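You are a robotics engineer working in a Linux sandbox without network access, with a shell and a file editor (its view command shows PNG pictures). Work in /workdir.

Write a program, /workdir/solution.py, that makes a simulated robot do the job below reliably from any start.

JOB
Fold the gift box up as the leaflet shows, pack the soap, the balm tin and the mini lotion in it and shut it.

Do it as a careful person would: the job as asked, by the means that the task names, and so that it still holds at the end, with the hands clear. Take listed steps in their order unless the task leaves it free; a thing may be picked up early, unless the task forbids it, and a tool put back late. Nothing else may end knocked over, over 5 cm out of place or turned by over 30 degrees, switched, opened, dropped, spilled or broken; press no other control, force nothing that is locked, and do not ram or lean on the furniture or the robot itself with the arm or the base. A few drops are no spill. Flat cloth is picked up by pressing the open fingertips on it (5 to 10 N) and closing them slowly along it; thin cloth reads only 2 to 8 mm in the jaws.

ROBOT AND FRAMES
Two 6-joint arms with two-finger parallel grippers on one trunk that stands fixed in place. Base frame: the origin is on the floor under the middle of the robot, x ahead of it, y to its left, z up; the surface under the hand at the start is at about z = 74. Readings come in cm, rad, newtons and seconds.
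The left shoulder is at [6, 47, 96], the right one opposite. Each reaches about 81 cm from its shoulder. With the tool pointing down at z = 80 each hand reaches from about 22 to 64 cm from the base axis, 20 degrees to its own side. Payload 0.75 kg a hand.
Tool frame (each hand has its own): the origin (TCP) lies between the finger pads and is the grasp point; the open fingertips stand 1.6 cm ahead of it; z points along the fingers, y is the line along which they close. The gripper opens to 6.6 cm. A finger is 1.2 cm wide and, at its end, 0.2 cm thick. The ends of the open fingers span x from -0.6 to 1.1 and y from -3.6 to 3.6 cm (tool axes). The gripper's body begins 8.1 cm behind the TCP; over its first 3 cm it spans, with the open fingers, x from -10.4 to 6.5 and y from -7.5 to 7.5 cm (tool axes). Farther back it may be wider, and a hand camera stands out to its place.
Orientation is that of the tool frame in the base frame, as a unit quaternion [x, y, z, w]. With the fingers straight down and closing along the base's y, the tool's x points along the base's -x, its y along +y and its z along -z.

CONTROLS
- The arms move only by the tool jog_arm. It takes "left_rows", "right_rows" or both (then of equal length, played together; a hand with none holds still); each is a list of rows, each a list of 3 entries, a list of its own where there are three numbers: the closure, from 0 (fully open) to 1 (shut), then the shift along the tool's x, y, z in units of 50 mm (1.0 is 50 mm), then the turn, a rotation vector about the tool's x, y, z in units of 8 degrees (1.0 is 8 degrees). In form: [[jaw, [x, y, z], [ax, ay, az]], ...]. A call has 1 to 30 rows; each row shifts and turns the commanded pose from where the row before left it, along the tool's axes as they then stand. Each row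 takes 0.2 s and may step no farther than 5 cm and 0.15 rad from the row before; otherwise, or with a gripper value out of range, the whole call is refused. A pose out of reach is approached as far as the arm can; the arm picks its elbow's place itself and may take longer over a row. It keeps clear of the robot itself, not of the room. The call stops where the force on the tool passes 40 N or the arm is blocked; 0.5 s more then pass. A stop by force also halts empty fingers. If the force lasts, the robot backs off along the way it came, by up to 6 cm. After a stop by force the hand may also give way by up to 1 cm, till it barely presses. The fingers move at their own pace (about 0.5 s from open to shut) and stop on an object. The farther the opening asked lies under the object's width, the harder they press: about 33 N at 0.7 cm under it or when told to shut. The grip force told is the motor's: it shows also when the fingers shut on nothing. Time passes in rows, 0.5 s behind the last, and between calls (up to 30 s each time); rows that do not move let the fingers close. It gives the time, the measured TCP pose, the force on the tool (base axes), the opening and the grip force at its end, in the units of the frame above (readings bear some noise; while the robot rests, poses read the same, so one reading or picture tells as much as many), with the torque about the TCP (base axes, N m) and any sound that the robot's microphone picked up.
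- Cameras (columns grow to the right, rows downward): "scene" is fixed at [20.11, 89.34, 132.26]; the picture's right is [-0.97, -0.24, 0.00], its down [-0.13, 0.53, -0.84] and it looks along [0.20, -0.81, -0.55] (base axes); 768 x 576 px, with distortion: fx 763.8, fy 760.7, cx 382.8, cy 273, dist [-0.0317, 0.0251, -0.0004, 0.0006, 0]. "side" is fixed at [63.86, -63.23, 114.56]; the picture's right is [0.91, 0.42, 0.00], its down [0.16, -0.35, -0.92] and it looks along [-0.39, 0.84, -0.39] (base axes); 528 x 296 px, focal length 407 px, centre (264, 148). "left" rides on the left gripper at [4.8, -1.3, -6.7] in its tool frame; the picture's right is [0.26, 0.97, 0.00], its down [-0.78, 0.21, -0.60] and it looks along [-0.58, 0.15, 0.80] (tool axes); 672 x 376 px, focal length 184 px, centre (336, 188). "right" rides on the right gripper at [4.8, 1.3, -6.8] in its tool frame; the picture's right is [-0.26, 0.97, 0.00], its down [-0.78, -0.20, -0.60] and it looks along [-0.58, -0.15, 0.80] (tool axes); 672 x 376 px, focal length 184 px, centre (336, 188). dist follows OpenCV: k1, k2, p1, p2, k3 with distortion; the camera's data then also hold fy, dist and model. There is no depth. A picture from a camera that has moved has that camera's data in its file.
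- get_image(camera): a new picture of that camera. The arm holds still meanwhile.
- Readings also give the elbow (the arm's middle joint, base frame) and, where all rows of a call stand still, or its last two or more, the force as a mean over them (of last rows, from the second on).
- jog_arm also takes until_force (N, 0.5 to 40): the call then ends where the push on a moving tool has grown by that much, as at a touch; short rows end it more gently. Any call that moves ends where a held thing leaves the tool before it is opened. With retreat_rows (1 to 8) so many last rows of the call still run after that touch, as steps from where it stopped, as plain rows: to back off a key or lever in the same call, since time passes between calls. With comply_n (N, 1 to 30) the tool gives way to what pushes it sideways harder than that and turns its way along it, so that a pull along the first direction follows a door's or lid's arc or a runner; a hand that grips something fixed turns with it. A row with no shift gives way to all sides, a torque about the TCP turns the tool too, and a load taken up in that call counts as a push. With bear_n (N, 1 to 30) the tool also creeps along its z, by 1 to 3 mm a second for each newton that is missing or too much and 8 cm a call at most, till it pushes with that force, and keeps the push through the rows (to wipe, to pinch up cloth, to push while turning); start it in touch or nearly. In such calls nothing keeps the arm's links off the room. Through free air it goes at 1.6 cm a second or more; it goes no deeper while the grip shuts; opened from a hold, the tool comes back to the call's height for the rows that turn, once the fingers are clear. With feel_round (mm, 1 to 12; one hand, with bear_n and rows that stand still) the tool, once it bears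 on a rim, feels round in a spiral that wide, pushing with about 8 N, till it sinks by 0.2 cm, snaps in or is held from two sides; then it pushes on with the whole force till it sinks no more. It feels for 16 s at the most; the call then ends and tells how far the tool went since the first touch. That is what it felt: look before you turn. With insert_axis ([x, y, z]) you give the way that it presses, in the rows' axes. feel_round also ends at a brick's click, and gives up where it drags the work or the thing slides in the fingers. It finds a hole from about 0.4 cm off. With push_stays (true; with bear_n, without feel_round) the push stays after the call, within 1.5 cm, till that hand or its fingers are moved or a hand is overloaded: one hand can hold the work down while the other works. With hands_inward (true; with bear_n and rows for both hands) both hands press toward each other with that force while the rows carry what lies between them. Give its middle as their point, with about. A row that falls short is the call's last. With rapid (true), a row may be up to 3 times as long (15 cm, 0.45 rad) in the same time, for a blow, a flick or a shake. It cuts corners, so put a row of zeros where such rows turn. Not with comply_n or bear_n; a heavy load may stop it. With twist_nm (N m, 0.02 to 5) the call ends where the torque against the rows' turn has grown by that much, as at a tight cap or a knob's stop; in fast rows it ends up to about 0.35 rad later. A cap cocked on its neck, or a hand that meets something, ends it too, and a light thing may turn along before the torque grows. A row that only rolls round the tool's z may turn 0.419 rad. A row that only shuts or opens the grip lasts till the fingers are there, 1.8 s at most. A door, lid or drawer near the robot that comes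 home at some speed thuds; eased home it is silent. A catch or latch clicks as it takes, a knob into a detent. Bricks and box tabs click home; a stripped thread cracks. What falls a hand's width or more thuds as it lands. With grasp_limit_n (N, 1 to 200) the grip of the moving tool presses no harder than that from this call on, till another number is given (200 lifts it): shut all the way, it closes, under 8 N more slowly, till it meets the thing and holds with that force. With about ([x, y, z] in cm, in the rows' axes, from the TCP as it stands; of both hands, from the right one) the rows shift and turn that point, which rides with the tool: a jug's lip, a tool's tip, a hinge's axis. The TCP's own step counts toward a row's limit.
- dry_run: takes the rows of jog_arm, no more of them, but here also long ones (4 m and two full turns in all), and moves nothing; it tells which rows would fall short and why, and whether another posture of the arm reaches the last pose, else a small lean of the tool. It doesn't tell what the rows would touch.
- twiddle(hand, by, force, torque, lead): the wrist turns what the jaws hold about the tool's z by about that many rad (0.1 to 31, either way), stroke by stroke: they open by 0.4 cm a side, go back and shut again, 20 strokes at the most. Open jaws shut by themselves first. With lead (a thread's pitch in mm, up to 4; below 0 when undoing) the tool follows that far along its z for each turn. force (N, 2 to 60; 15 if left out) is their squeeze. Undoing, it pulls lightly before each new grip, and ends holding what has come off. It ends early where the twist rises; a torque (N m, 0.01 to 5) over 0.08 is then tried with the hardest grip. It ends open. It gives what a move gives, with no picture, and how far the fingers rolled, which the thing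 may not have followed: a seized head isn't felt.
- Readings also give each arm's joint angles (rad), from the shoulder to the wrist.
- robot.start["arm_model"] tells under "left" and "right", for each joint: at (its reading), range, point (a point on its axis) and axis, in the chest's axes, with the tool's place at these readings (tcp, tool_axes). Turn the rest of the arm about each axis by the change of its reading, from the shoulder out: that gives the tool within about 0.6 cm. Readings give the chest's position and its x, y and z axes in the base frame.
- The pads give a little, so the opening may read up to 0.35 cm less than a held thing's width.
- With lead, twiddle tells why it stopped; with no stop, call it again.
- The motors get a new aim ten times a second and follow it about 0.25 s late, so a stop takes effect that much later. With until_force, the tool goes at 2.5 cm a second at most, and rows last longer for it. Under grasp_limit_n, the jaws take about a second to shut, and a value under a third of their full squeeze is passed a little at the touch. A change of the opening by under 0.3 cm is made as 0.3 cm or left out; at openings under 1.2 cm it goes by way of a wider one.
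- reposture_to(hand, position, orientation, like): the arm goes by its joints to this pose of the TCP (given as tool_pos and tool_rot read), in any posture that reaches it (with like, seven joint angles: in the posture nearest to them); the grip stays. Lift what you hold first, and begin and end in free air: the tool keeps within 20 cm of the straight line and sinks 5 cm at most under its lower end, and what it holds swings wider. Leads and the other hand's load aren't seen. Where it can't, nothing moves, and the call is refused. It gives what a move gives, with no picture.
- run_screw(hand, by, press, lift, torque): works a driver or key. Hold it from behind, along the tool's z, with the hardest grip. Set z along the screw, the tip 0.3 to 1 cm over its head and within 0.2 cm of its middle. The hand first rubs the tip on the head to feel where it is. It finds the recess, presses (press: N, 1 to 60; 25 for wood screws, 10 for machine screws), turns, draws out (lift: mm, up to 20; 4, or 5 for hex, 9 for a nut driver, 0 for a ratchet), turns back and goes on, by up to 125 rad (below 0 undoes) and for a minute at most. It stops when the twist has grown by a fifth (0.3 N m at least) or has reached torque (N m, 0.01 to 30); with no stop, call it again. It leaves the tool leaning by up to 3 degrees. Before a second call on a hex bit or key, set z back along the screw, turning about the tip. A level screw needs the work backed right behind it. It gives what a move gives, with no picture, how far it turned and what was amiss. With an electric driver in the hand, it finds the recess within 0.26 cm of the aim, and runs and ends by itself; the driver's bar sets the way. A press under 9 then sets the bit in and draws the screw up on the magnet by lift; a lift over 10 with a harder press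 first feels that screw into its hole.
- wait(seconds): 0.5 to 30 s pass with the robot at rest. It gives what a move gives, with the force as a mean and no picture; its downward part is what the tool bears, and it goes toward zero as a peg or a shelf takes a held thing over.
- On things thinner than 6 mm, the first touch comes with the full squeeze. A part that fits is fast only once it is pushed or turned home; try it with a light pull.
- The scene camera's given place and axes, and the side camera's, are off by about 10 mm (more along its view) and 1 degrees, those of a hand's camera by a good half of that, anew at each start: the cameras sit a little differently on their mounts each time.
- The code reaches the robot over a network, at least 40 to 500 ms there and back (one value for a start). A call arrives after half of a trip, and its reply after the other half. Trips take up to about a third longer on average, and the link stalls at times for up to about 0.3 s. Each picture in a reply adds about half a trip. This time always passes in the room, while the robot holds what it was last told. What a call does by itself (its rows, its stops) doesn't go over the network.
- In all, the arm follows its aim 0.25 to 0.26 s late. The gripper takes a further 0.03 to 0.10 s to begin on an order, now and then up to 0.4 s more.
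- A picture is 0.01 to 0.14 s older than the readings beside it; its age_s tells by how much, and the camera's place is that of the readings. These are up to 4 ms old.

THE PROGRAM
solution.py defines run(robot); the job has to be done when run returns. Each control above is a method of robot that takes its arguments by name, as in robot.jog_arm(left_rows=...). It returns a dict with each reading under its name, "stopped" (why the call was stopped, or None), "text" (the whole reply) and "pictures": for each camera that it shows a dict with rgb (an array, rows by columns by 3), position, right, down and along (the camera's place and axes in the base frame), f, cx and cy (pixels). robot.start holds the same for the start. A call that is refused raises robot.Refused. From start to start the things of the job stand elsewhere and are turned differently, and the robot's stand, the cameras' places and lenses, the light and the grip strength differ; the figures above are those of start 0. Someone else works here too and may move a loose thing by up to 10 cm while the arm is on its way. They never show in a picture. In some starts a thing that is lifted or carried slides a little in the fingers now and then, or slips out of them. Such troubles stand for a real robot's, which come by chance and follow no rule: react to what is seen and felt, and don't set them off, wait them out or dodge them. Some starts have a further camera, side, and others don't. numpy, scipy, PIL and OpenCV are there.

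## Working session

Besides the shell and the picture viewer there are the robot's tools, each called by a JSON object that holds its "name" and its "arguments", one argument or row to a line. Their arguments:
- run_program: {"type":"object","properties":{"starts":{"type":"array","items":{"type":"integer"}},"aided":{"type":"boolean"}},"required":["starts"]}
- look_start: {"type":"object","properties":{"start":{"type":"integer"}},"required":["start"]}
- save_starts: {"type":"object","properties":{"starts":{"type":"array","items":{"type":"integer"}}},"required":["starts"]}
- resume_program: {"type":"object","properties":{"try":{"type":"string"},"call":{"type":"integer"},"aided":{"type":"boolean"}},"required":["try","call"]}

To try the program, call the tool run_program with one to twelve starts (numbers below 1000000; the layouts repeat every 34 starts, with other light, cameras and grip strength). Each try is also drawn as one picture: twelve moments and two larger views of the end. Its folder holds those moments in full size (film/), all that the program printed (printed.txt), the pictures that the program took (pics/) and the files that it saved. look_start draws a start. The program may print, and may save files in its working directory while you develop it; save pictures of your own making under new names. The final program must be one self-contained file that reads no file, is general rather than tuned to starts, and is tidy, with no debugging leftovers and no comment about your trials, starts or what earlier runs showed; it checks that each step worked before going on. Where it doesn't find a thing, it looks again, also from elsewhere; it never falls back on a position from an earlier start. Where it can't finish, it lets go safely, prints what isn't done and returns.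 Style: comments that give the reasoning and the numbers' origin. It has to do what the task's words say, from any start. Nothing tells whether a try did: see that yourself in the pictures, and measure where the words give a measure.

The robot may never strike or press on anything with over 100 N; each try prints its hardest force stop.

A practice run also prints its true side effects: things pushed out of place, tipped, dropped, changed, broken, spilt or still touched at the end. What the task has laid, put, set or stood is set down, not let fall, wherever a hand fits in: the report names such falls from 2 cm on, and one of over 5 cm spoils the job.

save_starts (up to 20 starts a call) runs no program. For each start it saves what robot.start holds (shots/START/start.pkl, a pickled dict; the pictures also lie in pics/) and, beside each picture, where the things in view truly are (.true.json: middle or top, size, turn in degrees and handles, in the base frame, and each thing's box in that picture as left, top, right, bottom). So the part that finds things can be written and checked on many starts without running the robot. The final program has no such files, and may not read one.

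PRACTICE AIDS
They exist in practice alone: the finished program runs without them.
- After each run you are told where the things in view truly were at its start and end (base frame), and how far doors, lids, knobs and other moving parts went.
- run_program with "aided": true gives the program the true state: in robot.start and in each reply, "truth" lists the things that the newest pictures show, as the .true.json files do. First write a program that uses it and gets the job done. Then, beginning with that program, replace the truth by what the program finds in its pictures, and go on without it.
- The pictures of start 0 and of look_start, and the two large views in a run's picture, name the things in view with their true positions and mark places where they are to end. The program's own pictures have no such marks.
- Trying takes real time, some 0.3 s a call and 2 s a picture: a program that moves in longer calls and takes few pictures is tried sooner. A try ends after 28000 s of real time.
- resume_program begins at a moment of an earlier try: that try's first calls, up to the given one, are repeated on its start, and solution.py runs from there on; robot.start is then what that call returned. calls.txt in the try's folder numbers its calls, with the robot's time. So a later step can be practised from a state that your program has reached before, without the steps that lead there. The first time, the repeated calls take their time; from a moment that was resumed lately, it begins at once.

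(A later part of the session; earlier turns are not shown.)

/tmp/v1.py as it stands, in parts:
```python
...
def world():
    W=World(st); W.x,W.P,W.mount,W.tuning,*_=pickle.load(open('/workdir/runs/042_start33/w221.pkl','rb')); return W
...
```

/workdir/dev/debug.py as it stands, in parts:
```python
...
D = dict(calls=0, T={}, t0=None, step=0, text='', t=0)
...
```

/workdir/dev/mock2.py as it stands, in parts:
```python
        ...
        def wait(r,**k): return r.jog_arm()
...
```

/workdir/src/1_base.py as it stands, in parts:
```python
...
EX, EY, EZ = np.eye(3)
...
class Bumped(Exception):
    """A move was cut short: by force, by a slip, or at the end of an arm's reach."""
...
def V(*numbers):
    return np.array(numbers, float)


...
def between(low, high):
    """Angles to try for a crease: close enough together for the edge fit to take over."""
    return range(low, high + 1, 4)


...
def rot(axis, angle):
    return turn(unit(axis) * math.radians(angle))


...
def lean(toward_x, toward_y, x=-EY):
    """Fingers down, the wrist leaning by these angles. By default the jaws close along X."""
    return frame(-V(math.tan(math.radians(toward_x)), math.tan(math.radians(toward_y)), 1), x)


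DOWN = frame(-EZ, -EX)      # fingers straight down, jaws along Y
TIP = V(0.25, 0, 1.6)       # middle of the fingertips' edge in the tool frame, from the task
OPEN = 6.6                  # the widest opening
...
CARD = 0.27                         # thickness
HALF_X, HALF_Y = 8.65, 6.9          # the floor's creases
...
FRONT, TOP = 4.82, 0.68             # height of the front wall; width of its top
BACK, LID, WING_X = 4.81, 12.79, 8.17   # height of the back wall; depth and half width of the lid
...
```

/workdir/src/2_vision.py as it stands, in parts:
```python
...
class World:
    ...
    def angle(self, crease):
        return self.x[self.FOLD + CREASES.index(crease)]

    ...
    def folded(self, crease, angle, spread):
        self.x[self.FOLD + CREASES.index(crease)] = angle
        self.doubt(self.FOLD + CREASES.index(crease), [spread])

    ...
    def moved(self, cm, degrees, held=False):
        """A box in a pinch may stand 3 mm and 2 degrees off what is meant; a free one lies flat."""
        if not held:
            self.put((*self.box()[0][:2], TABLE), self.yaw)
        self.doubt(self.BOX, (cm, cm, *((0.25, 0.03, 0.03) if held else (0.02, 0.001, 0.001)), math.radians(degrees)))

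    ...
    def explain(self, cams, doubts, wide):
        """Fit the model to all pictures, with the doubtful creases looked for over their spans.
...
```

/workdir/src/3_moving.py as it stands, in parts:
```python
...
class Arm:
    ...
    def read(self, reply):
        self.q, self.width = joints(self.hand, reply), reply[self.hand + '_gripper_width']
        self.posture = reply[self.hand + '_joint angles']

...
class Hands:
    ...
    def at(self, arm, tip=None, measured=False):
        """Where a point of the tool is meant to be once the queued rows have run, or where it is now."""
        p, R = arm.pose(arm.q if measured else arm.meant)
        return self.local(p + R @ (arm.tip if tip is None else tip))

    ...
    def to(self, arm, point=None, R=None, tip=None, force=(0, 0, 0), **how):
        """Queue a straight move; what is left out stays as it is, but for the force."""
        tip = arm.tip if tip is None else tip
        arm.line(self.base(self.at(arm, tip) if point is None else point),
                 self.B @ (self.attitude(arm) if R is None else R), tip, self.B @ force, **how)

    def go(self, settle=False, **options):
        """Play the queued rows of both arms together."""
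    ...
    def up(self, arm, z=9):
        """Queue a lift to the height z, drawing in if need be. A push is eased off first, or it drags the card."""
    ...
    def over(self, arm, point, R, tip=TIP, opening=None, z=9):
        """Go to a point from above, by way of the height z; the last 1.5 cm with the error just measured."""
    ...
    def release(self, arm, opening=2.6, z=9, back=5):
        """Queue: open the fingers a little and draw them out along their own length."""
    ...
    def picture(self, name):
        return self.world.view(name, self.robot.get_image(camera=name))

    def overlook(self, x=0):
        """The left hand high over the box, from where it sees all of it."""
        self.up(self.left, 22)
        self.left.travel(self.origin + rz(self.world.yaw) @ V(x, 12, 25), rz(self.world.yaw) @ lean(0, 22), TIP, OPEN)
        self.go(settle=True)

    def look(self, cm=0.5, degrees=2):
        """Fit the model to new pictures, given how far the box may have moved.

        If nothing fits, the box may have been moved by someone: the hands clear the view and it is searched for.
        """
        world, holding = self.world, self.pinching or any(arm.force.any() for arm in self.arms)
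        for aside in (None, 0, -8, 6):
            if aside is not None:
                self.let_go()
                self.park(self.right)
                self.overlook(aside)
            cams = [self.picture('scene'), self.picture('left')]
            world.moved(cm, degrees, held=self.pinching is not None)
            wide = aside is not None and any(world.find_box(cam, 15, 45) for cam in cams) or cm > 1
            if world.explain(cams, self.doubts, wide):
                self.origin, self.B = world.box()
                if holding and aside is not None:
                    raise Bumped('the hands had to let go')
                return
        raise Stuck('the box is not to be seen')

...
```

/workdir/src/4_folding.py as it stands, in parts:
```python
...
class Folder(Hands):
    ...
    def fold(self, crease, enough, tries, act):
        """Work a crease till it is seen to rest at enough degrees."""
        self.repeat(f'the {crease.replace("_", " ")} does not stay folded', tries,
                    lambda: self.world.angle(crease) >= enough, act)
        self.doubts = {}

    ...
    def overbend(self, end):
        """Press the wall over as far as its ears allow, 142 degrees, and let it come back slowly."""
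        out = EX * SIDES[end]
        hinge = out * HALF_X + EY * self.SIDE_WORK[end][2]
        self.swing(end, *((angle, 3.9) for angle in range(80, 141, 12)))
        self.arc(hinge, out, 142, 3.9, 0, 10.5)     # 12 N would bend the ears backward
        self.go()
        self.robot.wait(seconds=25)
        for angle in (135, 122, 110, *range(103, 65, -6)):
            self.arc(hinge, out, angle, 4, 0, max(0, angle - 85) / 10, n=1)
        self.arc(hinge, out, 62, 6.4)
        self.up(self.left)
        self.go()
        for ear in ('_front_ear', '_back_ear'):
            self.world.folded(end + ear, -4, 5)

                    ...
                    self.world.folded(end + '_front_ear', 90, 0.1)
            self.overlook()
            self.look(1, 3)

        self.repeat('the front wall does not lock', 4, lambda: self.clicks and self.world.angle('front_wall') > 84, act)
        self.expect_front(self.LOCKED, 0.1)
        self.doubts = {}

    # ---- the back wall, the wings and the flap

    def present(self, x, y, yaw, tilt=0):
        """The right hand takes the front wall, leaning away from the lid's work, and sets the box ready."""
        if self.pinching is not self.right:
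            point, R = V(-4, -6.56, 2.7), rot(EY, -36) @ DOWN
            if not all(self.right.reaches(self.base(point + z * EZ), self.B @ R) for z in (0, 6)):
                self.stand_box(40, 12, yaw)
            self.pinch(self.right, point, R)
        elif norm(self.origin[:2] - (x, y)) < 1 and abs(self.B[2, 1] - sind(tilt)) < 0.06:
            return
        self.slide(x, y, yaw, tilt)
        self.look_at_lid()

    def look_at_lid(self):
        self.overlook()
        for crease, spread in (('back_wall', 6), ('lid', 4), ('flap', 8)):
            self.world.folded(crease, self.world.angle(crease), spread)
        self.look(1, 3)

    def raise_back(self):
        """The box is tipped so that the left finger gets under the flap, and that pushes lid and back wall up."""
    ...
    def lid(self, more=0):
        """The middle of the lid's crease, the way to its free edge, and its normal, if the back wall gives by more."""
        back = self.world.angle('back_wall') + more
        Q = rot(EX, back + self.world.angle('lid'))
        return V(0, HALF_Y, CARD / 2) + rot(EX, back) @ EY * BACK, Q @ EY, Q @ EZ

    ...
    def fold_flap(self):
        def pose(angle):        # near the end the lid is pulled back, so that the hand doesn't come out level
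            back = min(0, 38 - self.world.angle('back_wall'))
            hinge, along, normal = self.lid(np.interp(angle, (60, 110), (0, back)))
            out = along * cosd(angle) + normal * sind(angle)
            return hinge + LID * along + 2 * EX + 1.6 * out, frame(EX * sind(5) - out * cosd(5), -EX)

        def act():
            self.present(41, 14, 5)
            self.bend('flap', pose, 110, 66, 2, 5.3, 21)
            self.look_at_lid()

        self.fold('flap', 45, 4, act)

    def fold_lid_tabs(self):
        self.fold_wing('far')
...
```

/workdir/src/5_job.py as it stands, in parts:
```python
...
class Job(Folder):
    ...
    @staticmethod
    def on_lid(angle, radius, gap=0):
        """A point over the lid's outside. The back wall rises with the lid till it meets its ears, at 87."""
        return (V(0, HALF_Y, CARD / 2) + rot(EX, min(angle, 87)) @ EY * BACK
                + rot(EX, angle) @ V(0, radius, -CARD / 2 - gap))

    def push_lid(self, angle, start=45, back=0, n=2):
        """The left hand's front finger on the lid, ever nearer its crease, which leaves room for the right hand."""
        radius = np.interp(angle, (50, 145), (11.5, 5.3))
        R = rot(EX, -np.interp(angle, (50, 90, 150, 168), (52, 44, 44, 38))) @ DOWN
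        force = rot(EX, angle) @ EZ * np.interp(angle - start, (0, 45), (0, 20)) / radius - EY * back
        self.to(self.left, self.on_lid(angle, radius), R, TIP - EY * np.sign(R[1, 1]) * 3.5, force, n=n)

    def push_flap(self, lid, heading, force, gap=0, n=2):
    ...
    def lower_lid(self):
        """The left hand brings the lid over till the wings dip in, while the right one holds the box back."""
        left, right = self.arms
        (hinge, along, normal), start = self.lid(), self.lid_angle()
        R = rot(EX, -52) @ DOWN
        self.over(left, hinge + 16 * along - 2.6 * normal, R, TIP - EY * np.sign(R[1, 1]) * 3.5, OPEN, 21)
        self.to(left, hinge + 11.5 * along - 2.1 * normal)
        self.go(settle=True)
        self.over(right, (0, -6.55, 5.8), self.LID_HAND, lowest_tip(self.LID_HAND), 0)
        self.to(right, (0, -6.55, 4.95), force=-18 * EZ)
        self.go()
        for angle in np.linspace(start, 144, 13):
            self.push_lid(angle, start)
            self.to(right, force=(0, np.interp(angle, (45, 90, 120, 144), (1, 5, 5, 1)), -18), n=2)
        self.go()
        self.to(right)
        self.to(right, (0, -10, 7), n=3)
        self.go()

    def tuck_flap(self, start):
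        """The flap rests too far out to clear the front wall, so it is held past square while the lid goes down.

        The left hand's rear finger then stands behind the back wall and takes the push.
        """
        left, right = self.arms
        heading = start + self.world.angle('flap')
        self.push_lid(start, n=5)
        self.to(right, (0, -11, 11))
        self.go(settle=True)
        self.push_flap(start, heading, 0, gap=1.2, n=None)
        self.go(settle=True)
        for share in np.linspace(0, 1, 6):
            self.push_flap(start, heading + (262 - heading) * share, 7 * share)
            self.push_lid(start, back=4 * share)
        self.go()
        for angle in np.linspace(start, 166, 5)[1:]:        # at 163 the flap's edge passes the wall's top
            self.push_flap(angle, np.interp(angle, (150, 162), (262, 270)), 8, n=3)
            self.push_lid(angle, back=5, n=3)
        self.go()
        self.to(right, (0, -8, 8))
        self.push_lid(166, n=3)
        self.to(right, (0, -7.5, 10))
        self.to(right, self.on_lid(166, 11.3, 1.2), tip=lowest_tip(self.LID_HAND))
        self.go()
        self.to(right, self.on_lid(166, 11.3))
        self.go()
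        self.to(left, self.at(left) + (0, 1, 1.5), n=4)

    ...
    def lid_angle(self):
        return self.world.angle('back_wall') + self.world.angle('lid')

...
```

```bash
cd /workdir; python3 - <<'E'
import re
def sub(f,a,b):
    s=open(f).read(); assert s.count(a)==1,(f,a,s.count(a)); open(f,'w').write(s.replace(a,b))
sub('src/3_moving.py','''    def look(self, cm=0.5, degrees=2):
        """Fit the model to new pictures, given how far the box may have moved.
''','''    def look(self, cm=0.5, degrees=2, **rests):
        """Fit the model to new pictures, given how far the box may have moved and where further creases may rest.
''')
sub('src/3_moving.py','''            cams = [self.picture('scene'), self.picture('left')]
            world.moved(cm''','''            # The better view comes first: from high up, the hand's camera sees all of the box from close by.
            cams = [self.picture('scene'), self.picture('left')][::-1 if self.at(self.left)[2] > 20 else 1]
            world.moved(cm''')
sub('src/3_moving.py',"world.explain(cams, self.doubts, wide)","world.explain(cams, {**rests, **self.doubts}, wide)")
sub('src/4_folding.py','''    def look_at_lid(self):
        self.overlook()
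        for crease, spread in (('back_wall', 6), ('lid', 4), ('flap', 8)):
            self.world.folded(crease, self.world.angle(crease), spread)
        self.look(1, 3)
''','''    def look_at_lid(self):
        """The flap's edge is easily taken for the front wall's, so it is sought only where it can rest."""
        self.overlook()
        for crease, spread in (('back_wall', 6), ('lid', 4)):
            self.world.folded(crease, self.world.angle(crease), spread)
        self.look(1, 3, flap=self.flap_rests)
''')
sub('src/4_folding.py','''    # ---- the back wall, the wings and the flap

''','''    # ---- the back wall, the wings and the flap

    flap_rests = between(-14, 6)        # before it is folded; the hand bends it back a little at the wings

''')
sub('src/4_folding.py','''        self.fold('flap', 45, 4, act)
''','''        self.fold('flap', 45, 4, act)
        self.flap_rests = between(42, 94)
''')
sub('src/4_folding.py',"self.world.folded(end + ear, -4, 5)","self.world.folded(end + ear, -8, 2)       # the floor has bent them back a little")
sub('src/5_job.py','''    def on_lid(angle, radius, gap=0):
        """A point over the lid's outside. The back wall rises with the lid till it meets its ears, at 87."""
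        return (V(0, HALF_Y, CARD / 2) + rot(EX, min(angle, 87)) @ EY * BACK
''','''    def on_lid(angle, radius, gap=0, bent=0):
        """A point over the lid's outside. The back wall rises with the lid till it meets its ears, at 87."""
        return (V(0, HALF_Y, CARD / 2) + rot(EX, min(angle - bent, 87)) @ EY * BACK
''')
sub('src/5_job.py','''    def push_lid(self, angle, start=45, back=0, n=2):
        """The left hand's front finger on the lid, ever nearer its crease, which leaves room for the right hand."""
        radius = np.interp(angle, (50, 145), (11.5, 5.3))
        R = rot(EX, -np.interp(angle, (50, 90, 150, 168), (52, 44, 44, 38))) @ DOWN
        force = rot(EX, angle) @ EZ * np.interp(angle - start, (0, 45), (0, 20)) / radius - EY * back
        self.to(self.left, self.on_lid(angle, radius), R, TIP - EY * np.sign(R[1, 1]) * 3.5, force, n=n)
''','''    def lid_push(self, angle, start=45, back=0, bent=0):
        """The left hand's front finger on the lid, ever nearer its crease, which leaves room for the right hand.

        A lid that is bent already would fold on before the back wall rises, and land its wings on the ears:
        that one is pushed close to its crease till the wall is up.
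        """
        radius = np.interp(angle - bent, *(((80, 92), (2, 5.3)) if bent else ((50, 145), (11.5, 5.3))))
        R = rot(EX, -np.interp(angle, (50, 90, 150, 168), (52, 44, 44, 38))) @ DOWN
        push = np.interp(angle - start, (0, 45), (0, 20)) / max(radius, 5.3)
        return dict(point=self.on_lid(angle, radius, 0, bent), R=R, tip=TIP - EY * np.sign(R[1, 1]) * 3.5,
                    force=rot(EX, angle) @ EZ * push - EY * back)
''')
sub('src/5_job.py','''        (hinge, along, normal), start = self.lid(), self.lid_angle()
        R = rot(EX, -52) @ DOWN
        self.over(left, hinge + 16 * along - 2.6 * normal, R, TIP - EY * np.sign(R[1, 1]) * 3.5, OPEN, 21)
        self.to(left, hinge + 11.5 * along - 2.1 * normal)
        self.go(settle=True)
''','''        (_, along, normal), start, bent = self.lid(), self.lid_angle(), self.world.angle('lid')
        bent *= bent > 25
        first = self.lid_push(start, start, bent=bent)
        self.over(left, first['point'] + 4.5 * along - 2.5 * normal, first['R'], first['tip'], OPEN, 21)
        self.to(left, first['point'] - 2 * normal)
        self.go(settle=True)
''')
sub('src/5_job.py','''        for angle in np.linspace(start, 144, 13):
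            self.push_lid(angle, start)
            self.to(right, force=(0, np.interp(angle, (45, 90, 120, 144), (1, 5, 5, 1)), -18), n=2)
''','''        for share in np.linspace(0, 1, 13):
            self.to(left, **self.lid_push(start + (max(144, bent + 92) - start) * share, start, bent=bent), n=2)
            self.to(right, force=(0, np.interp(share, (0, 0.45, 0.75, 1), (1, 5, 5, 1)), -18), n=2)
''')
sub('src/5_job.py',"self.push_lid(start, n=5)","self.to(left, **self.lid_push(start), n=5)")
sub('src/5_job.py',"self.push_lid(start, back=4 * share)","self.to(left, **self.lid_push(start, back=4 * share), n=2)")
sub('src/5_job.py',"self.push_lid(angle, back=5, n=3)","self.to(left, **self.lid_push(angle, back=5), n=3)")
sub('src/5_job.py',"self.push_lid(166, n=3)","self.to(left, **self.lid_push(166), n=3)")
E
cat > dev/x_shut.py <<'E'

# the first try at shutting leaves the flap alone, so that the lid springs open again
_tuck0 = Job.tuck_flap
def _tuck(s, start):
    if D.get('tucked'): return _tuck0(s, start)
    D['tucked'] = 1
    s.to(s.right, (0, -14, 12)); s.go()
    for a in (150, 156, 162, 168): s.to(s.left, **s.lid_push(a), n=3)
    s.go(); s.robot.wait(seconds=8)
    raise Bumped('test')
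Job.tuck_flap = _tuck
Job.flap_rests = between(42, 94)
E
grep -n "==" runs/088_start211/log.txt | tail -3; grep -n "==" runs/088_start215/log.txt | tail -3
```

```text
127:== #236 t=562 pack
202:== #391 t=772 shut
219:== #417 t=828 clear
151:== #273 t=620 pack
211:== #396 t=791 shut
227:== #421 t=846 clear
```

```bash
cd /workdir; dev/mk runs/088_start215/w396.pkl dev/x_shut.py && echo ok
```

```text
ok
```

{"name": "resume_program", "arguments": {
  "try": "088_start215",
  "call": 396,
  "aided": true
}}

```text
start 215: the program ran to its end; ended at 904 s after 48 calls; force stops 0; side effects: none; picture: runs/089_start215/film.png
truly, at the start (base frame, cm): gift box middle [38.3, 6.4, 74.1], turned -17.0 degrees; soap middle [53.2, -14.2, 75.9], turned -57.0 degrees; gift box inside top [38.4, 6.5, 74.3], turned -17.0 degrees; balm tin middle [45.8, -19.1, 75.8], turned -73.0 degrees; mini lotion middle [37.5, -22.1, 75.9], turned 22.0 degrees; gift box left side middle [27.7, 9.6, 74.1], turned to -0.0 degrees (shut 90.0, open 0.0); gift box left front ear middle [25.0, 0.5, 74.1], turned to -0.0 degrees (shut 90.0, open 0.0); gift box front wall middle [35.6, -2.6, 74.1], turned to -0.0 degrees (shut 90.0, open 0.0); gift box wall top middle [34.9, -5.2, 74.1], turned to -0.0 degrees (shut 90.0, open 0.0); gift box left back ear middle [30.4, 18.4, 74.1], turned to 0.0 degrees (shut 90.0, open 0.0); parts board middle [45.3, -18.2, 74.4], turned -63.0 degrees; gift box inner wall middle [34.1, -7.8, 74.1], turned to 0.0 degrees (shut 90.0, open 0.0); gift box back wall middle [41.0, 15.3, 74.1], turned to -0.0 degrees (shut 90.0, open 0.0); gift box right side middle [48.9, 3.2, 74.1], turned to 0.0 degrees (shut 90.0, open 0.0); gift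 box right front ear middle [46.2, -5.9, 74.1], turned to -0.0 degrees (shut 90.0, open 0.0); gift box left lid wing middle [34.1, 26.9, 74.1], turned to 0.0 degrees (shut 90.0, open 0.0)
truly, at the end (base frame, cm): gift box middle [39.3, 17.4, 74.1], turned 14.0 degrees; soap middle [36.6, 14.8, 75.4], turned 8.0 degrees; gift box inside top [39.2, 17.5, 74.3], turned 14.0 degrees; balm tin middle [43.9, 17.2, 75.3], turned 24.0 degrees; mini lotion middle [39.2, 21.1, 75.4], turned 104.0 degrees; gift box back wall middle [37.5, 24.2, 76.6], turned to 87.4 degrees (shut 90.0, open 0.0); parts board middle [45.3, -18.2, 74.4], turned -63.0 degrees; gift box left back ear middle [31.9, 22.3, 76.6], turned to 89.5 degrees (shut 90.0, open 0.0); gift box right back ear middle [43.5, 25.2, 76.6], turned to 89.5 degrees (shut 90.0, open 0.0); gift box lid middle [39.1, 18.0, 78.9], turned to 92.6 degrees (shut 90.0, open 0.0); gift box left lid wing middle [31.2, 15.7, 77.1], turned to 87.7 degrees (shut 90.0, open 0.0); gift box right lid wing middle [47.2, 19.8, 77.1], turned to 87.7 degrees (shut 90.0, open 0.0); gift box left side middle [30.9, 15.2, 76.6], turned to 89.2 degrees (shut 90.0, open 0.0); gift box right side middle [47.7, 19.5, 76.6], turned to 89.2 degrees (shut 90.0, open 0.0); gift box wall top middle [40.9, 11.0, 79.0], turned to 80.3 degrees (shut 90.0, open 0.0); gift box lid flap middle [40.7, 11.8, 77.0], turned to 87.0 degrees (shut 90.0, open 0.0)
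truly, parts that move: gift box left side turns from 90 (shut) to 0 (open) degrees: -0 at the start, -0 to 142.5 on the way, 89.2 at the end; gift box left front ear turns from 90 (shut) to 0 (open) degrees: -0 at the start, -18 to 150.6 on the way, 89.6 at the end; gift box front wall turns from 90 (shut) to 0 (open) degrees: -0 at the start, -3.1 to 90.6 on the way, 89.5 at the end; gift box wall top turns from 90 (shut) to 0 (open) degrees: -0 at the start, -0.3 to 97.4 on the way, 80.3 at the end; gift box left back ear turns from 90 (shut) to 0 (open) degrees: 0 at the start, -18 to 149.9 on the way, 89.5 at the end; gift box inner wall turns from 90 (shut) to 0 (open) degrees: 0 at the start, 0 to 111.2 on the way, 98.7 at the end; gift box back wall turns from 90 (shut) to 0 (open) degrees: -0 at the start, -1.3 to 90.5 on the way, 87.4 at the end; gift box right side turns from 90 (shut) to 0 (open) degrees: 0 at the start, 0 to 143.2 on the way, 89.2 at the end
finished
```

```bash
cd /workdir; W=200 dev/ls runs/089_start215 shut
```

```text
== #396 t=791 shut
#400 LOOK LSLSLS at 39.2,17.1,13.8 bw=43 f=57  | -0.0,-0.0,0.2 bw=42 f=58 iw=100? wt=79
-- #400 t=794 try: the lid is not shut
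#403 lower_lid<act2 l 0.3,20.3,9.4 e 0.3,-0.3,0.2 F 1,1,1 | -0.0,-0.0,0.2 bw=42 f=58  
#406 lower_lid<act2 r -0.3,-6.3,5.1 e -0.3,0.3,0.2 F -6,-3,22 w0.00 | -0.0,-0.0,0.2 bw=42? f=58  
#407 lower_lid<act2 l 0.2,2.8,8.0 e 0.2,-0.1,-0.2 F -1,3,4 r -0.3,-6.2,5.1 e -0.3,0.3,0.1 F -6,-5,21 w0.00 | -0.0,0.1,0.2 bw=90 f=57 l=53  
#408 lower_lid<act2 r 0.8,-10.2,7.2 e 0.8,-0.2,0.2 F 5,4,-2 w0.00 | 0.1,0.1,0.2 bw=90 f=57 l=54  
#409 _tuck<act2 r 0.8,-14.3,12.2 e 0.8,-0.3,0.2 F 6,2,-1 w0.00 | 0.1,0.1,0.2 bw=90 f=57 l=55  
#410 _tuck<act2 l 0.1,2.1,5.7 e 0.1,0.1,-0.5 F -2,1,3 | 0.1,0.1,0.2 bw=90 f=57 l=81  
#412 let_go<shut r 1.2,-14.4,13.0 e 0.5,-0.1,0.8 F -4,-2,1 w1.51 | 0.1,0.1,0.2 bw=90 f=57 l=82  
#413 let_go<shut r 1.5,-14.4,12.9 e 0.8,-0.1,0.8 F 0,1,1 w2.57 | 0.1,0.1,0.2 bw=90 f=57 l=82  
#415 let_go<shut l 0.2,2.0,5.7 e 0.0,-0.0,-0.1 F -2,2,3 | 0.1,0.1,0.2 bw=90 f=56 l=82  
#416 let_go<shut l 0.2,8.1,19.5 e 0.1,0.2,-0.5 F 0,0,-1 | 0.1,-0.0,0.2 bw=51 f=56 l=48  
#421 LOOK l!s!LSLS at 39.3,17.3,13.7 bw=55 l=45  | 0.0,-0.2,0.3 bw=51 f=56 l=48 wt=80
-- #421 t=846 try: the lid is not shut
#424 lower_lid<act2 l -0.0,11.3,6.5 e -0.0,-0.1,0.1 F -1,0,2 | 0.0,-0.2,0.3 bw=51 f=56 l=48  
#427 lower_lid<act2 r -0.1,-6.5,5.1 e -0.1,0.0,0.2 F -8,-9,22 w0.00 | 0.0,-0.1,0.3 bw=51 f=56? l=48  
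#428 lower_lid<act2 l 0.0,3.0,7.8 e 0.0,0.1,-0.3 F -1,1,3 r -0.0,-6.3,5.2 e -0.0,0.3,0.2 F -2,-3,22 w0.00 | 0.1,0.1,0.3 bw=83 f=56 l=65  
#429 lower_lid<act2 r 0.2,-9.5,7.5 e 0.2,0.5,0.5 F 5,5,-2 w0.00 | 0.1,0.2,0.3 bw=83 f=56 l=65  
#430 tuck_flap<_tuck l 0.0,2.7,7.4 e 0.0,0.1,-0.3 F -1,1,3 r 0.1,-10.6,11.4 e 0.1,0.4,0.4 F 5,4,-2 w0.00 | 0.1,0.2,0.3 bw=84 f=56 l=69  
#431 tuck_flap<_tuck r -0.1,-7.0,11.3 e -0.1,0.1,0.1 F -5,-3,0 w0.00 | 0.1,0.2,0.3 bw=84 f=56 l=69  
#432 tuck_flap<_tuck l -0.1,2.5,7.3 e -0.1,-0.2,-0.4 F 1,5,-1 r 0.0,-4.4,8.5 e 0.0,0.1,0.0 F -4,-8,1 w0.00 | 0.1,0.2,0.3 bw=84 f=104 l=70  
#433 tuck_flap<_tuck l -0.0,2.0,6.5 e -0.0,-0.1,0.1 F -1,6,5 r -0.6,-4.6,6.4 e -0.6,0.8,0.1 F 6,0,-3 w0.00 | 0.1,0.2,0.3 bw=86 f=115 l=79  
#434 tuck_flap<_tuck l -0.1,2.0,6.3 e -0.1,-0.1,-0.0 F -0,-1,3 r -0.2,-3.6,8.9 e -0.2,-0.2,-0.0 F -4,-4,1 w0.00 | 0.1,0.2,0.3 bw=86 f=93 l=80  
#435 tuck_flap<_tuck r 0.1,-3.9,7.9 e 0.1,-0.1,0.1 F -2,-2,2 w0.00 | 0.1,0.2,0.3 bw=86 f=93 l=80  
#436 press_lid<act2 l -0.2,2.8,8.2 e -0.2,-0.2,0.3 F 2,-2,-3 r 0.3,-4.4,5.4 e 0.3,-0.0,0.3 F 1,1,3 w0.00 | 0.1,0.2,0.3 bw=87 f=88 l=91  
#438 press_lid<act2 l -0.3,5.8,14.0 e -0.3,-0.0,-0.0 F 0,-0,-3 r -0.0,-4.3,11.6 e 0.1,-0.3,-0.4 F 0,-1,-2 w0.00 | 0.1,0.2,0.3 bw=87 f=87 l=93  
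#442 LOOK LSLSLS at 39.6,17.4,14.3 bw=84 l=100 OFF l+7 f-5 | -0.2,0.1,-0.3 bw=87 f=87 l=93 wt=80
== #442 t=898 clear
FINISHED t=904 -0.2,0.1,-0.3 bw=87 f=87 l=93 wt=80
```

```bash
cd /workdir; for s in 212 216 211; do echo "## $s"; sed -n '/== .* roll_front/,/== .* fold_lid/p' runs/088_start$s/log.txt | sed -E 's/(fbe|nbe|ffe|nfe|fs|ns)=-?[0-9]+\?? //g' | cut -c1-210; grep -oE "^#[0-9]+|iw=[0-9]+\??|wt=[0-9]+\??" runs/088_start$s/log.txt | tr '\n' ' ' | sed 's/#/\n#/g' | grep "wt=[0-9]* " | awk '{k=$2" "$3; if(k!=p)printf "%s %s; ", $1,k; p=k}'; echo; done
```

```text
## 212
== #169 t=402 roll_front
-- #169 t=402 try: the front wall does not lock
#172 hold<roll_strip l -0.6,4.5,0.1 e -0.1,0.2,-0.2 F -3,5,24 w0.00 | 0.2,-0.1,0.2 fw=34  
#176 roll_strip<act2 r -2.9,-5.2,1.6 e -0.4,-0.3,-0.3 F -6,-1,4 w2.82 | 0.2,-0.2,0.2 fw=89 iw=62 wt=97  
#177 seat_tabs<act2 l -0.4,4.3,0.1 e 0.1,-0.0,-0.2 F -1,2,13 w0.00 r -2.5,-7.1,2.1 e -0.0,-0.5,-0.3 F 1,2,-1 w0.84 g31 | 0.5,-0.3,1.2 fw=90 iw=111 wt=69  
#178 seat_tabs<act2 r -2.5,-7.0,2.1 e -0.0,-0.5,-0.3 F 2,2,-3 w0.86 g14 | 0.5,-0.3,1.2 fw=90 iw=111 wt=69  
#181 seat_tabs<act2 l 6.2,-6.5,5.2 e -0.1,0.1,0.1 F -0,2,18 w0.00 | 0.5,-0.2,-0.8 T1 fw=90 iw=107 wt=74  
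#182 seat_tabs<act2 l 6.2,-6.5,5.0 e -0.1,0.1,-0.1 F 2,-1,27 w0.00 | 0.5,-0.2,-0.8 T1 fw=90 iw=100 wt=80 heard: click, click 
#183 seat_tabs<act2 l 8.9,0.0,9.8 e -0.1,0.0,-0.2 F 5,-4,-1 w0.00 | 0.5,-0.2,-0.8 T1 fw=90 iw=100 wt=80  
#184 seat_tabs<act2 r -5.6,-6.7,8.8 e -0.2,-0.2,-0.2 F 1,-0,-2 w2.58 | 0.5,-0.1,-0.8 fw=90 iw=99 wt=80  
#187 LOOK SLSLSL at 38.9,12.7,12.9 fw=91  | -0.0,-0.2,0.1 fw=90 iw=99 wt=80
== #187 t=446 raise_back
-- #187 t=446 try: the back wall does not stay folded
#190 pinch<present r -3.9,-6.8,2.5 e 0.1,-0.2,-0.2 F -4,-5,1 w0.84 g29 | -0.0,-0.2,0.1 fw=90 iw=100 wt=80  
#191 slide<present r -4.4,-6.5,2.5 e -0.4,0.1,-0.2 F -3,-6,1 w0.84 g29 | -0.6,0.0,0.0 fw=90 iw=100 wt=80  
#194 LOOK SLSLSL at 41.5,13.3,4.9 fw=90 wt=80 iw=100  | -0.0,-0.3,0.1 fw=90 iw=100 wt=80
#196 act2<raise_back l 0.3,31.1,14.2 e 0.3,0.1,0.2 F 1,0,2 w0.00 | 0.1,-0.2,0.1 fw=90 iw=100 wt=80  
#197 act2<raise_back l 0.1,32.0,8.1 e 0.1,0.0,0.1 F 1,0,2 w0.00 r -3.7,-7.4,2.2 e -0.1,0.3,-0.1 F 3,5,-2 w0.84 g28 | 0.2,-0.5,0.1 T20 fw=90 iw=100 wt=80  
#198 act2<raise_back l 0.2,25.2,8.2 e 0.2,0.2,0.2 F 3,0,-2 w0.00 | 0.3,-0.6,0.1 T20 fw=90 iw=100 wt=80  
#199 act2<raise_back l -0.1,4.2,18.8 e -0.1,0.1,-0.1 F -3,2,0 w0.00 r -3.6,-7.0,2.2 e -0.0,-0.1,-0.2 F -2,-7,1 w0.84 g28 | 0.5,-0.5,-0.9 T2 f=3 fw=90 iw=100 l=11 wt=81  
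#204 LOOK s!LSLSL at 41.8,13.4,4.1 bw=43  | -0.0,-0.3,-0.1 bw=45 fw=90 iw=100 l=11? wt=81
== #204 t=491 fold_lid_tabs
#176 iw=62 wt=97; #177 iw=111 wt=69; #181 iw=107 wt=74; #182 iw=100 wt=80; #184 iw=99 wt=80; #190 iw=100 wt=80; #194 wt=80 iw=100; #196 iw=100 wt=80; #199 iw=100 wt=81; #208 wt=80 iw=100; #211 iw=100 wt=81; #213 iw=100 wt=80; #226 iw=100 wt=81; #234 wt=80 iw=100; #237 iw=100 wt=81; #246 iw=99 wt=80; #249 wt=80 iw=100; #251 iw=99 wt=80; #369 wt=80 iw=100; #372 iw=99 wt=80; #375 iw=96 wt=83; #376 iw=88 wt=91; 
## 216
== #164 t=425 roll_front
-- #164 t=425 try: the front wall does not lock
#167 hold<roll_strip l -0.5,4.6,-0.0 e 0.0,0.3,-0.3 F -4,7,23 w0.00 | 0.1,0.0,0.2 fw=32  
#171 roll_strip<act2 r -3.1,-5.0,1.6 e -0.6,-0.0,-0.2 F -4,1,2 w2.86 | 0.2,-0.2,0.2 fw=89 iw=62 wt=97  
#172 seat_tabs<act2 l -0.4,4.4,-0.0 e 0.1,0.1,-0.3 F -1,3,12 w0.00 r -2.7,-7.0,2.1 e -0.2,-0.4,-0.3 F -1,-0,-0 w0.85 g25 | 0.4,-0.3,1.2 fw=90 iw=110 wt=70  
#173 seat_tabs<act2 r -2.8,-7.0,2.1 e -0.3,-0.4,-0.3 F 1,1,-1 w0.88 g12 | 0.4,-0.2,1.2 fw=90 iw=110 wt=70  
#176 seat_tabs<act2 l 6.0,-6.6,5.1 e -0.3,-0.1,-0.0 F -4,4,18 w0.00 | 0.3,0.2,0.2 T2 fw=90 iw=102 wt=79  
#177 seat_tabs<act2 l 6.1,-6.6,5.1 e -0.2,-0.2,-0.0 F -7,7,24 w0.00 | 0.3,0.1,0.2 T2 fw=90 iw=100 wt=81 heard: click, click 
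#178 seat_tabs<act2 l 9.7,-0.0,10.0 e 0.7,-0.0,-0.0 F 6,-4,-2 w0.00 | 0.4,0.1,0.2 T1 fw=90 iw=100 wt=81  
#179 seat_tabs<act2 r -5.7,-6.3,9.1 e -0.3,0.2,0.1 F 1,2,-2 w2.59 | 0.4,0.2,0.2 fw=90 iw=99 wt=80  
#182 LOOK SLSLSL at 39.0,13.2,13.7 fw=92  | -0.0,-0.1,0.3 fw=90 iw=99 wt=80
== #182 t=473 raise_back
-- #182 t=473 try: the back wall does not stay folded
#185 pinch<present r -3.9,-6.6,2.5 e 0.1,-0.1,-0.2 F -2,-2,2 w0.86 g21 | -0.0,-0.1,-0.7 fw=90 iw=100 wt=80  
#186 slide<present r -4.1,-6.3,2.7 e -0.1,0.2,-0.0 F -4,-6,1 w0.86 g22 | -0.3,0.2,0.0 fw=90 iw=100 wt=80  
#189 LOOK SLSLSL at 41.8,13.3,4.9 fw=90 wt=80 iw=100 bw=-4 l=3  | -0.1,-0.1,0.1 fw=90 iw=100 wt=80
#191 act2<raise_back l 0.2,31.3,14.3 e 0.2,0.3,0.3 F 0,-0,2 w0.00 | 0.0,-0.1,0.1 fw=90 iw=100 wt=80  
#192 act2<raise_back l -0.1,32.0,8.1 e -0.1,-0.0,0.1 F 1,0,2 w0.00 r -3.7,-7.5,2.5 e 0.1,0.3,-0.1 F 2,5,-2 w0.86 g22 | 0.3,-0.5,-0.9 T20 fw=90 iw=100 wt=80  
#193 act2<raise_back l -0.1,25.2,8.3 e -0.1,0.2,0.3 F 3,-0,-3 w0.00 | 0.4,-0.6,-0.9 T20 fw=90 iw=100 wt=80  
#194 act2<raise_back l -0.4,3.9,18.8 e -0.4,-0.1,-0.2 F -2,2,-1 w0.00 r -3.7,-7.0,2.6 e 0.1,-0.1,-0.1 F -3,-7,1 w0.86 g22 | 0.3,-0.4,-0.9 T2 fw=90 iw=100 l=11 wt=80  
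#199 LOOK SLSLSL at 42.0,13.2,4.4 bw=45  | -0.0,-0.1,-0.4 bw=45 fw=90 iw=100 l=11? wt=80
== #199 t=522 fold_lid_tabs
#171 iw=62 wt=97; #172 iw=110 wt=70; #176 iw=102 wt=79; #177 iw=100 wt=81; #179 iw=99 wt=80; #185 iw=100 wt=80; #189 wt=80 iw=100; #191 iw=100 wt=80; #203 wt=80 iw=100; #206 iw=100 wt=80; #229 wt=80 iw=100; #232 iw=100 wt=80; #241 iw=100 wt=79; #244 wt=80 iw=100; #246 iw=100 wt=79; #298 iw=100? wt=79; #299 iw=100 wt=79; #336 iw=100? wt=79; #337 iw=100 wt=79; #365 wt=80 iw=100; #371 iw=99 wt=80; #372 iw=96 wt=83; #386 iw=96? wt=83; 
## 211
== #161 t=349 roll_front
-- #161 t=349 try: the front wall does not lock
#164 hold<roll_strip l -0.6,4.5,-0.0 e -0.1,0.2,-0.3 F -2,3,20 w0.00 | 0.1,0.1,-0.3 fw=34  
#168 roll_strip<act2 r -2.7,-4.9,1.9 e -0.2,0.0,0.0 F -5,1,5 w2.84 | 0.2,0.1,-0.3 fw=89 iw=62 wt=97  
#169 seat_tabs<act2 l -0.5,4.3,-0.0 e -0.0,-0.0,-0.3 F -1,-1,9 w0.00 r -2.5,-6.8,2.4 e -0.0,-0.2,-0.0 F 4,4,-1 w0.84 g31 | 0.3,-0.1,0.7 fw=90 iw=109 wt=72  
#170 seat_tabs<act2 r -2.5,-6.8,2.3 e -0.0,-0.2,-0.1 F 4,3,-4 w0.86 g13 | 0.3,-0.1,0.7 fw=90 iw=109 wt=71  
#173 seat_tabs<act2 l 6.1,-6.1,4.8 e -0.2,0.2,-0.3 F 1,0,15 w0.00 | 0.3,-0.1,-0.3 T1 fw=90 iw=106 wt=74  
#174 seat_tabs<act2 l 6.1,-6.1,4.7 e -0.2,0.2,-0.4 F 0,-0,24 w0.00 | 0.3,-0.1,-0.3 T1 fw=90 iw=100 wt=80 heard: click, click 
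#175 seat_tabs<act2 l 9.0,-0.1,10.0 e -0.0,-0.1,0.0 F 4,-4,-2 w0.00 | 0.3,-0.1,-0.3 T1 fw=90 iw=100 wt=80  
#176 seat_tabs<act2 r -5.6,-6.9,8.6 e -0.1,-0.3,-0.4 F 0,1,-3 w2.62 | 0.3,-0.1,-0.3 fw=90 iw=99 wt=80  
#179 LOOK SLSLSL at 38.8,12.4,13.3 fw=91  | 0.1,0.0,-0.3 fw=90 iw=99 wt=80
== #179 t=388 raise_back
-- #179 t=388 try: the back wall does not stay folded
#182 pinch<present r -3.9,-6.4,2.6 e 0.1,0.1,-0.1 F -3,-4,1 w0.84 g31 | 0.1,0.1,-0.3 fw=90 iw=100 wt=80  
#183 slide<present r -4.1,-6.4,2.8 e -0.1,0.2,0.1 F -3,-6,1 w0.84 g31 | -0.1,0.1,0.0 fw=90 iw=100 wt=80  
#186 LOOK SLSLSL at 41.8,13.1,4.9 fw=90 wt=80 iw=100  | 0.2,-0.0,0.1 fw=90 iw=100 wt=80
#188 act2<raise_back l 0.3,31.1,14.2 e 0.3,0.1,0.2 F 0,-1,1 w0.00 | 0.3,-0.0,0.1 fw=90 iw=100 wt=80  
#189 act2<raise_back l -0.1,31.9,8.1 e -0.1,-0.1,0.1 F 1,0,2 w0.00 r -3.9,-7.4,2.4 e -0.0,0.1,0.0 F 3,4,-3 w0.84 g31 | 0.2,-0.4,-0.9 T20 fw=90 iw=100 wt=80  
#190 act2<raise_back l -0.0,25.2,8.4 e -0.0,0.2,0.4 F 2,2,-2 w0.00 | 0.2,-0.4,0.1 T20 fw=90 iw=100 wt=80  
#191 act2<raise_back l -0.1,4.2,18.8 e -0.1,0.2,-0.1 F -3,3,-1 w0.00 r -3.5,-6.9,2.6 e 0.4,-0.3,0.2 F -3,-7,1 w0.84 g31 | 0.8,-0.4,-0.9 T2 f=3 fw=90 iw=100 l=11 wt=80  
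#196 LOOK SLSLSL at 42.2,12.8,4.2 bw=44  | 0.1,0.0,-0.2 bw=44 fw=90 iw=100 l=9? wt=80
== #196 t=430 fold_lid_tabs
#168 iw=62 wt=97; #169 iw=109 wt=72; #170 iw=109 wt=71; #173 iw=106 wt=74; #174 iw=100 wt=80; #176 iw=99 wt=80; #182 iw=100 wt=80; #186 wt=80 iw=100; #188 iw=100 wt=80; #200 wt=80 iw=100; #203 iw=100 wt=80; #226 wt=80 iw=100; #229 iw=100 wt=80; #238 iw=99 wt=80; #241 wt=80 iw=100; #243 iw=99 wt=80; #256 iw=99? wt=80; #257 iw=99 wt=80; #293 iw=99? wt=80; #306 wt=80 iw=100; #308 iw=99 wt=80; #311 iw=99? wt=80; #319 iw=99 wt=80; #395 wt=80 iw=100; #401 iw=99 wt=80; #404 iw=99? wt=80; #405 iw=99 wt=80; #417 iw=99? wt=80; 
```

```bash
cd /workdir; for s in 212 216; do echo "## $s"; sed -n '/== .* shut/,$p' runs/088_start$s/log.txt | sed -E 's/(fbe|nbe|ffe|nfe|fs|ns|gw|nw)=-?[0-9]+\?? //g' | cut -c1-210;  done; grep -h FINISHED runs/0[6-8]*/log.txt | grep -oE "iw=[0-9]+|wt=[0-9]+" | sort | uniq -c
```

```text
## 212
== #365 t=815 shut
#369 LOOK SLSLSL at 39.6,16.5,12.9 fw=90 wt=80 iw=100 bw=40 f=58  | -0.1,-0.1,0.1 bw=40 f=59 fw=90? iw=99 wt=80
-- #369 t=820 try: the lid is not shut
#372 lower_lid<act2 l 0.1,20.9,9.0 e 0.1,0.2,0.1 F 1,1,2 | -0.1,-0.1,0.1 bw=40 f=59 fw=90? iw=99 wt=80  
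#375 lower_lid<act2 r -0.3,-6.3,5.2 e -0.3,0.3,0.2 F -7,-5,23 w0.00 | -0.1,-0.1,0.1 bw=40? f=59 fw=91 iw=96 wt=83  
#376 lower_lid<act2 l -0.1,2.6,8.2 e -0.1,-0.3,-0.0 F -2,2,5 r -0.4,-6.0,4.8 e -0.4,0.6,-0.1 F -2,-0,20 w0.00 | -0.1,-0.2,1.1 bw=90 f=59 fw=90 iw=88 l=53 wt=91  
#377 lower_lid<act2 r 0.6,-10.0,7.2 e 0.6,0.0,0.2 F 4,4,-3 w0.00 | 0.0,-0.7,1.1 bw=90 f=59 fw=89 iw=88 l=51 wt=91  
#378 tuck_flap<act2 l -0.1,2.4,7.6 e -0.1,-0.2,-0.1 F -1,2,4 r 0.5,-11.0,11.1 e 0.5,-0.0,0.1 F 5,4,-2 w0.00 | 0.0,-0.7,1.1 bw=90 f=59 fw=89 iw=88 l=56 wt=91  
#379 tuck_flap<act2 r -0.2,-7.1,11.2 e -0.2,-0.0,0.0 F -6,-4,1 w0.00 | 0.0,-0.7,1.1 bw=90 f=59 fw=89 iw=88 l=56 wt=91  
#380 tuck_flap<act2 l -0.1,2.4,7.3 e -0.1,-0.2,-0.4 F 0,4,2 r 0.1,-4.5,8.4 e 0.1,0.0,-0.1 F -5,-10,1 w0.00 | 0.0,-0.2,1.1 bw=84 f=113 fw=89 iw=88 l=70 wt=91  
#381 tuck_flap<act2 l -0.1,1.9,6.5 e -0.1,-0.2,0.2 F -2,6,6 r -0.7,-4.4,6.3 e -0.7,1.0,-0.0 F 6,0,-4 w0.00 | 0.0,-0.2,1.1 bw=86 f=126 fw=89 iw=88 l=78 wt=91  
#382 tuck_flap<act2 l -0.1,1.9,6.3 e -0.1,-0.2,-0.0 F -2,0,5 r -0.1,-3.5,9.1 e -0.1,0.0,0.2 F -6,-4,1 w0.00 | 0.0,-0.2,1.1 bw=86 f=93 fw=89 iw=88 l=80 wt=91  
#383 tuck_flap<act2 r 0.2,-3.7,8.1 e 0.2,0.1,0.3 F 2,1,2 w0.00 | 0.0,-0.2,1.1 bw=86 f=93 fw=89 iw=88 l=80 wt=91  
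#384 press_lid<act2 l 0.0,3.0,8.0 e 0.0,-0.0,0.1 F 2,-2,-2 r 0.3,-4.3,5.5 e 0.3,0.1,0.4 F 1,1,2 w0.00 | 0.0,-0.2,1.1 bw=87 f=88 fw=89 iw=88 l=91 wt=91  
#385 press_lid<act2 r 0.2,-4.4,4.9 e 0.2,-0.1,-0.2 F 1,1,1 w0.00 | 0.0,-0.2,1.1 bw=88 f=86 fw=89 iw=88 l=94 wt=91  
#387 press_lid<act2 l -0.1,5.8,13.9 e -0.1,0.0,-0.1 F 0,-0,-2 r -0.0,-4.0,11.8 e 0.0,-0.1,-0.2 F -0,-0,-2 w0.00 | 0.0,-0.2,1.1 bw=87 f=86 fw=89 iw=88 l=94 wt=91  
#391 LOOK SLSLSL at 39.7,16.1,13.7 bw=82 l=92 OFF wt-11 iw+12 bw-5 | -0.1,0.2,0.3 bw=87 f=86 fw=89? iw=88 l=94 wt=91
== #391 t=877 clear
FINISHED t=884 -0.1,0.2,0.3 bw=87 f=86 fw=89? iw=88? l=94 wt=91
## 216
== #361 t=889 shut
#365 LOOK SLSLSL at 39.3,16.9,13.8 fw=91 wt=80 iw=100 bw=41 f=58  | 0.0,-0.2,0.2 bw=41 f=58 fw=90? iw=100? wt=79
-- #365 t=894 try: the lid is not shut
#368 lower_lid<act2 l 0.0,20.5,9.1 e 0.0,-0.1,-0.2 F 1,1,2 | 0.0,-0.2,0.2 bw=41 f=58 fw=90? iw=100 wt=79?  
#371 lower_lid<act2 r -0.1,-6.4,5.0 e -0.1,0.2,0.1 F -3,-5,23 w0.00 | 0.0,-0.2,0.2 bw=41? f=58 fw=91 iw=99 wt=80  
#372 lower_lid<act2 l -0.0,2.5,8.7 e -0.0,-0.4,0.5 F -2,2,4 r -0.0,-6.4,5.1 e -0.0,0.1,0.1 F -2,-4,21 w0.00 | 0.0,-0.1,0.2 bw=90 f=58 fw=91 iw=96 l=48 wt=83  
#373 lower_lid<act2 r 0.2,-9.7,7.1 e 0.2,0.3,0.1 F 5,4,-2 w0.00 | 0.0,-0.1,0.2 bw=90 f=58 fw=89 iw=96 l=49 wt=83  
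#374 tuck_flap<act2 l 0.0,2.4,8.0 e 0.0,-0.2,0.3 F -1,2,4 r 0.2,-10.7,11.0 e 0.2,0.3,0.0 F 5,2,-3 w0.00 | 0.0,-0.1,0.2 bw=90 f=58 fw=89 iw=96 l=55 wt=83  
#375 tuck_flap<act2 r -0.1,-7.1,11.5 e -0.1,0.0,0.3 F -5,-3,1 w0.00 | 0.0,-0.1,0.2 bw=90 f=58 fw=89 iw=96 l=55 wt=83  
#376 tuck_flap<act2 l -0.1,2.4,7.5 e -0.1,-0.2,-0.2 F -1,3,3 r -0.7,-4.0,8.1 e -0.7,0.5,-0.4 F -6,-8,1 w0.00 | 0.0,0.0,0.2 bw=89 f=121 fw=89 iw=96 l=61 wt=83  
#377 tuck_flap<act2 l -0.1,1.8,6.5 e -0.1,-0.2,0.2 F -2,5,5 r -1.4,-4.1,6.0 e -1.4,1.3,-0.3 F 6,3,-3 w0.00 | 0.0,0.0,0.2 bw=90 f=130 fw=89 iw=96 l=72 wt=83  
#378 tuck_flap<act2 l -0.2,1.9,6.4 e -0.2,-0.2,0.0 F -2,1,5 r -0.2,-3.5,8.8 e -0.2,-0.0,-0.2 F -5,-5,0 w0.00 | 0.0,0.0,0.2 bw=89 f=97 fw=89 iw=96 l=75 wt=83  
#379 tuck_flap<act2 r -0.1,-3.6,7.9 e -0.1,0.1,0.1 F 1,1,2 w0.00 | 0.0,0.0,0.2 bw=89 f=96 fw=89 iw=96 l=76 wt=83  
#380 press_lid<act2 l 0.0,3.0,8.1 e 0.0,-0.0,0.2 F 2,-1,-3 r 0.1,-4.3,5.3 e 0.1,0.0,0.2 F 1,0,2 w0.00 | 0.0,0.0,0.2 bw=88 f=89 fw=89 iw=96 l=90 wt=83  
#382 press_lid<act2 l 0.1,6.0,13.7 e 0.1,0.2,-0.3 F -0,0,-2 r 0.0,-4.2,11.5 e 0.1,-0.3,-0.5 F -0,-0,-1 w0.00 | 0.0,0.0,0.2 bw=88 f=88 fw=89 iw=96 l=92 wt=83  
#386 LOOK SLSLSL at 39.4,17.1,13.4 bw=90 l=90  | -0.0,-0.1,0.6 bw=88 f=88 fw=89? iw=96? l=92 wt=83
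== #386 t=953 clear
FINISHED t=961 -0.0,-0.1,0.6 bw=88 f=88 fw=89? iw=96? l=92 wt=83
      8 iw=100
      2 iw=88
      2 iw=90
      1 iw=91
      1 iw=93
      1 iw=95
      4 iw=96
      3 iw=98
     20 iw=99
      7 wt=79
     21 wt=80
      3 wt=81
      1 wt=82
      3 wt=83
      1 wt=84
      1 wt=86
      1 wt=88
      2 wt=89
      1 wt=91
      1 wt=92
```

```bash
cd /workdir; cat > dev/x_seat.py <<'E'

def _seat(self):
        left, right = self.arms
        point, R = V(-2.5, -6.56, 2.4), rot(EY, -36) @ DOWN
        self.to(left, force=0.6 * self.B.T @ left.force, n=2)       # the box has to yield to the jaws
        for lower in (0, 0.8, 1.1):     # where the jaws don't get shut, a lower grip has the longer lever
            if lower:
                self.to(right, opening=2.2, n=2)
                self.to(right, point - (lower + 0.5) * EZ, n=3)
            self.to(right, point + (0.2 - lower) * EZ, tip=TIP, force=2 * EZ, opening=0, n=5)
            self.to(right, point - lower * EZ, R, n=5)
            self.go()
            if right.width < 1:
                break
        self.to(right, n=2)
        self.go(grasp_limit_n=12)       # enough against the crease, and the inner wall can still slide
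        edge = V(6.3, self.at(right, measured=True)[1] + 0.5, 5.1)
        self.over(left, edge + EZ, lean(21, 11), TIP, 0)
        for force in (14, 22, 30):
            if self.clicks < 2 and self.at(left, measured=True)[2] > FRONT - 1:     # not if it has slid off
                self.to(left, edge, force=-force * EZ)
                self.go()
        self.to(right, opening=2.2, n=3)
        self.go()
        for force in (22, 26, 30, 33):
            self.to(left, edge, force=-force * EZ, n=2)
            self.go()
            self.robot.wait(seconds=1); self.to(left, edge, force=-force * EZ, n=1); self.go()
        self.up(left, 7)
        self.to(left, (9, 0, 10))
        self.go()
        self.release(right, 2.6 if self.clicks else OPEN)       # a wall that springs open would cling to the fingers
        self.go(grasp_limit_n=200)
Job.seat_tabs = _seat
E
dev/mk runs/088_start211/w161.pkl dev/x_seat.py stop=raise_back && echo ok
```

```text
ok
```

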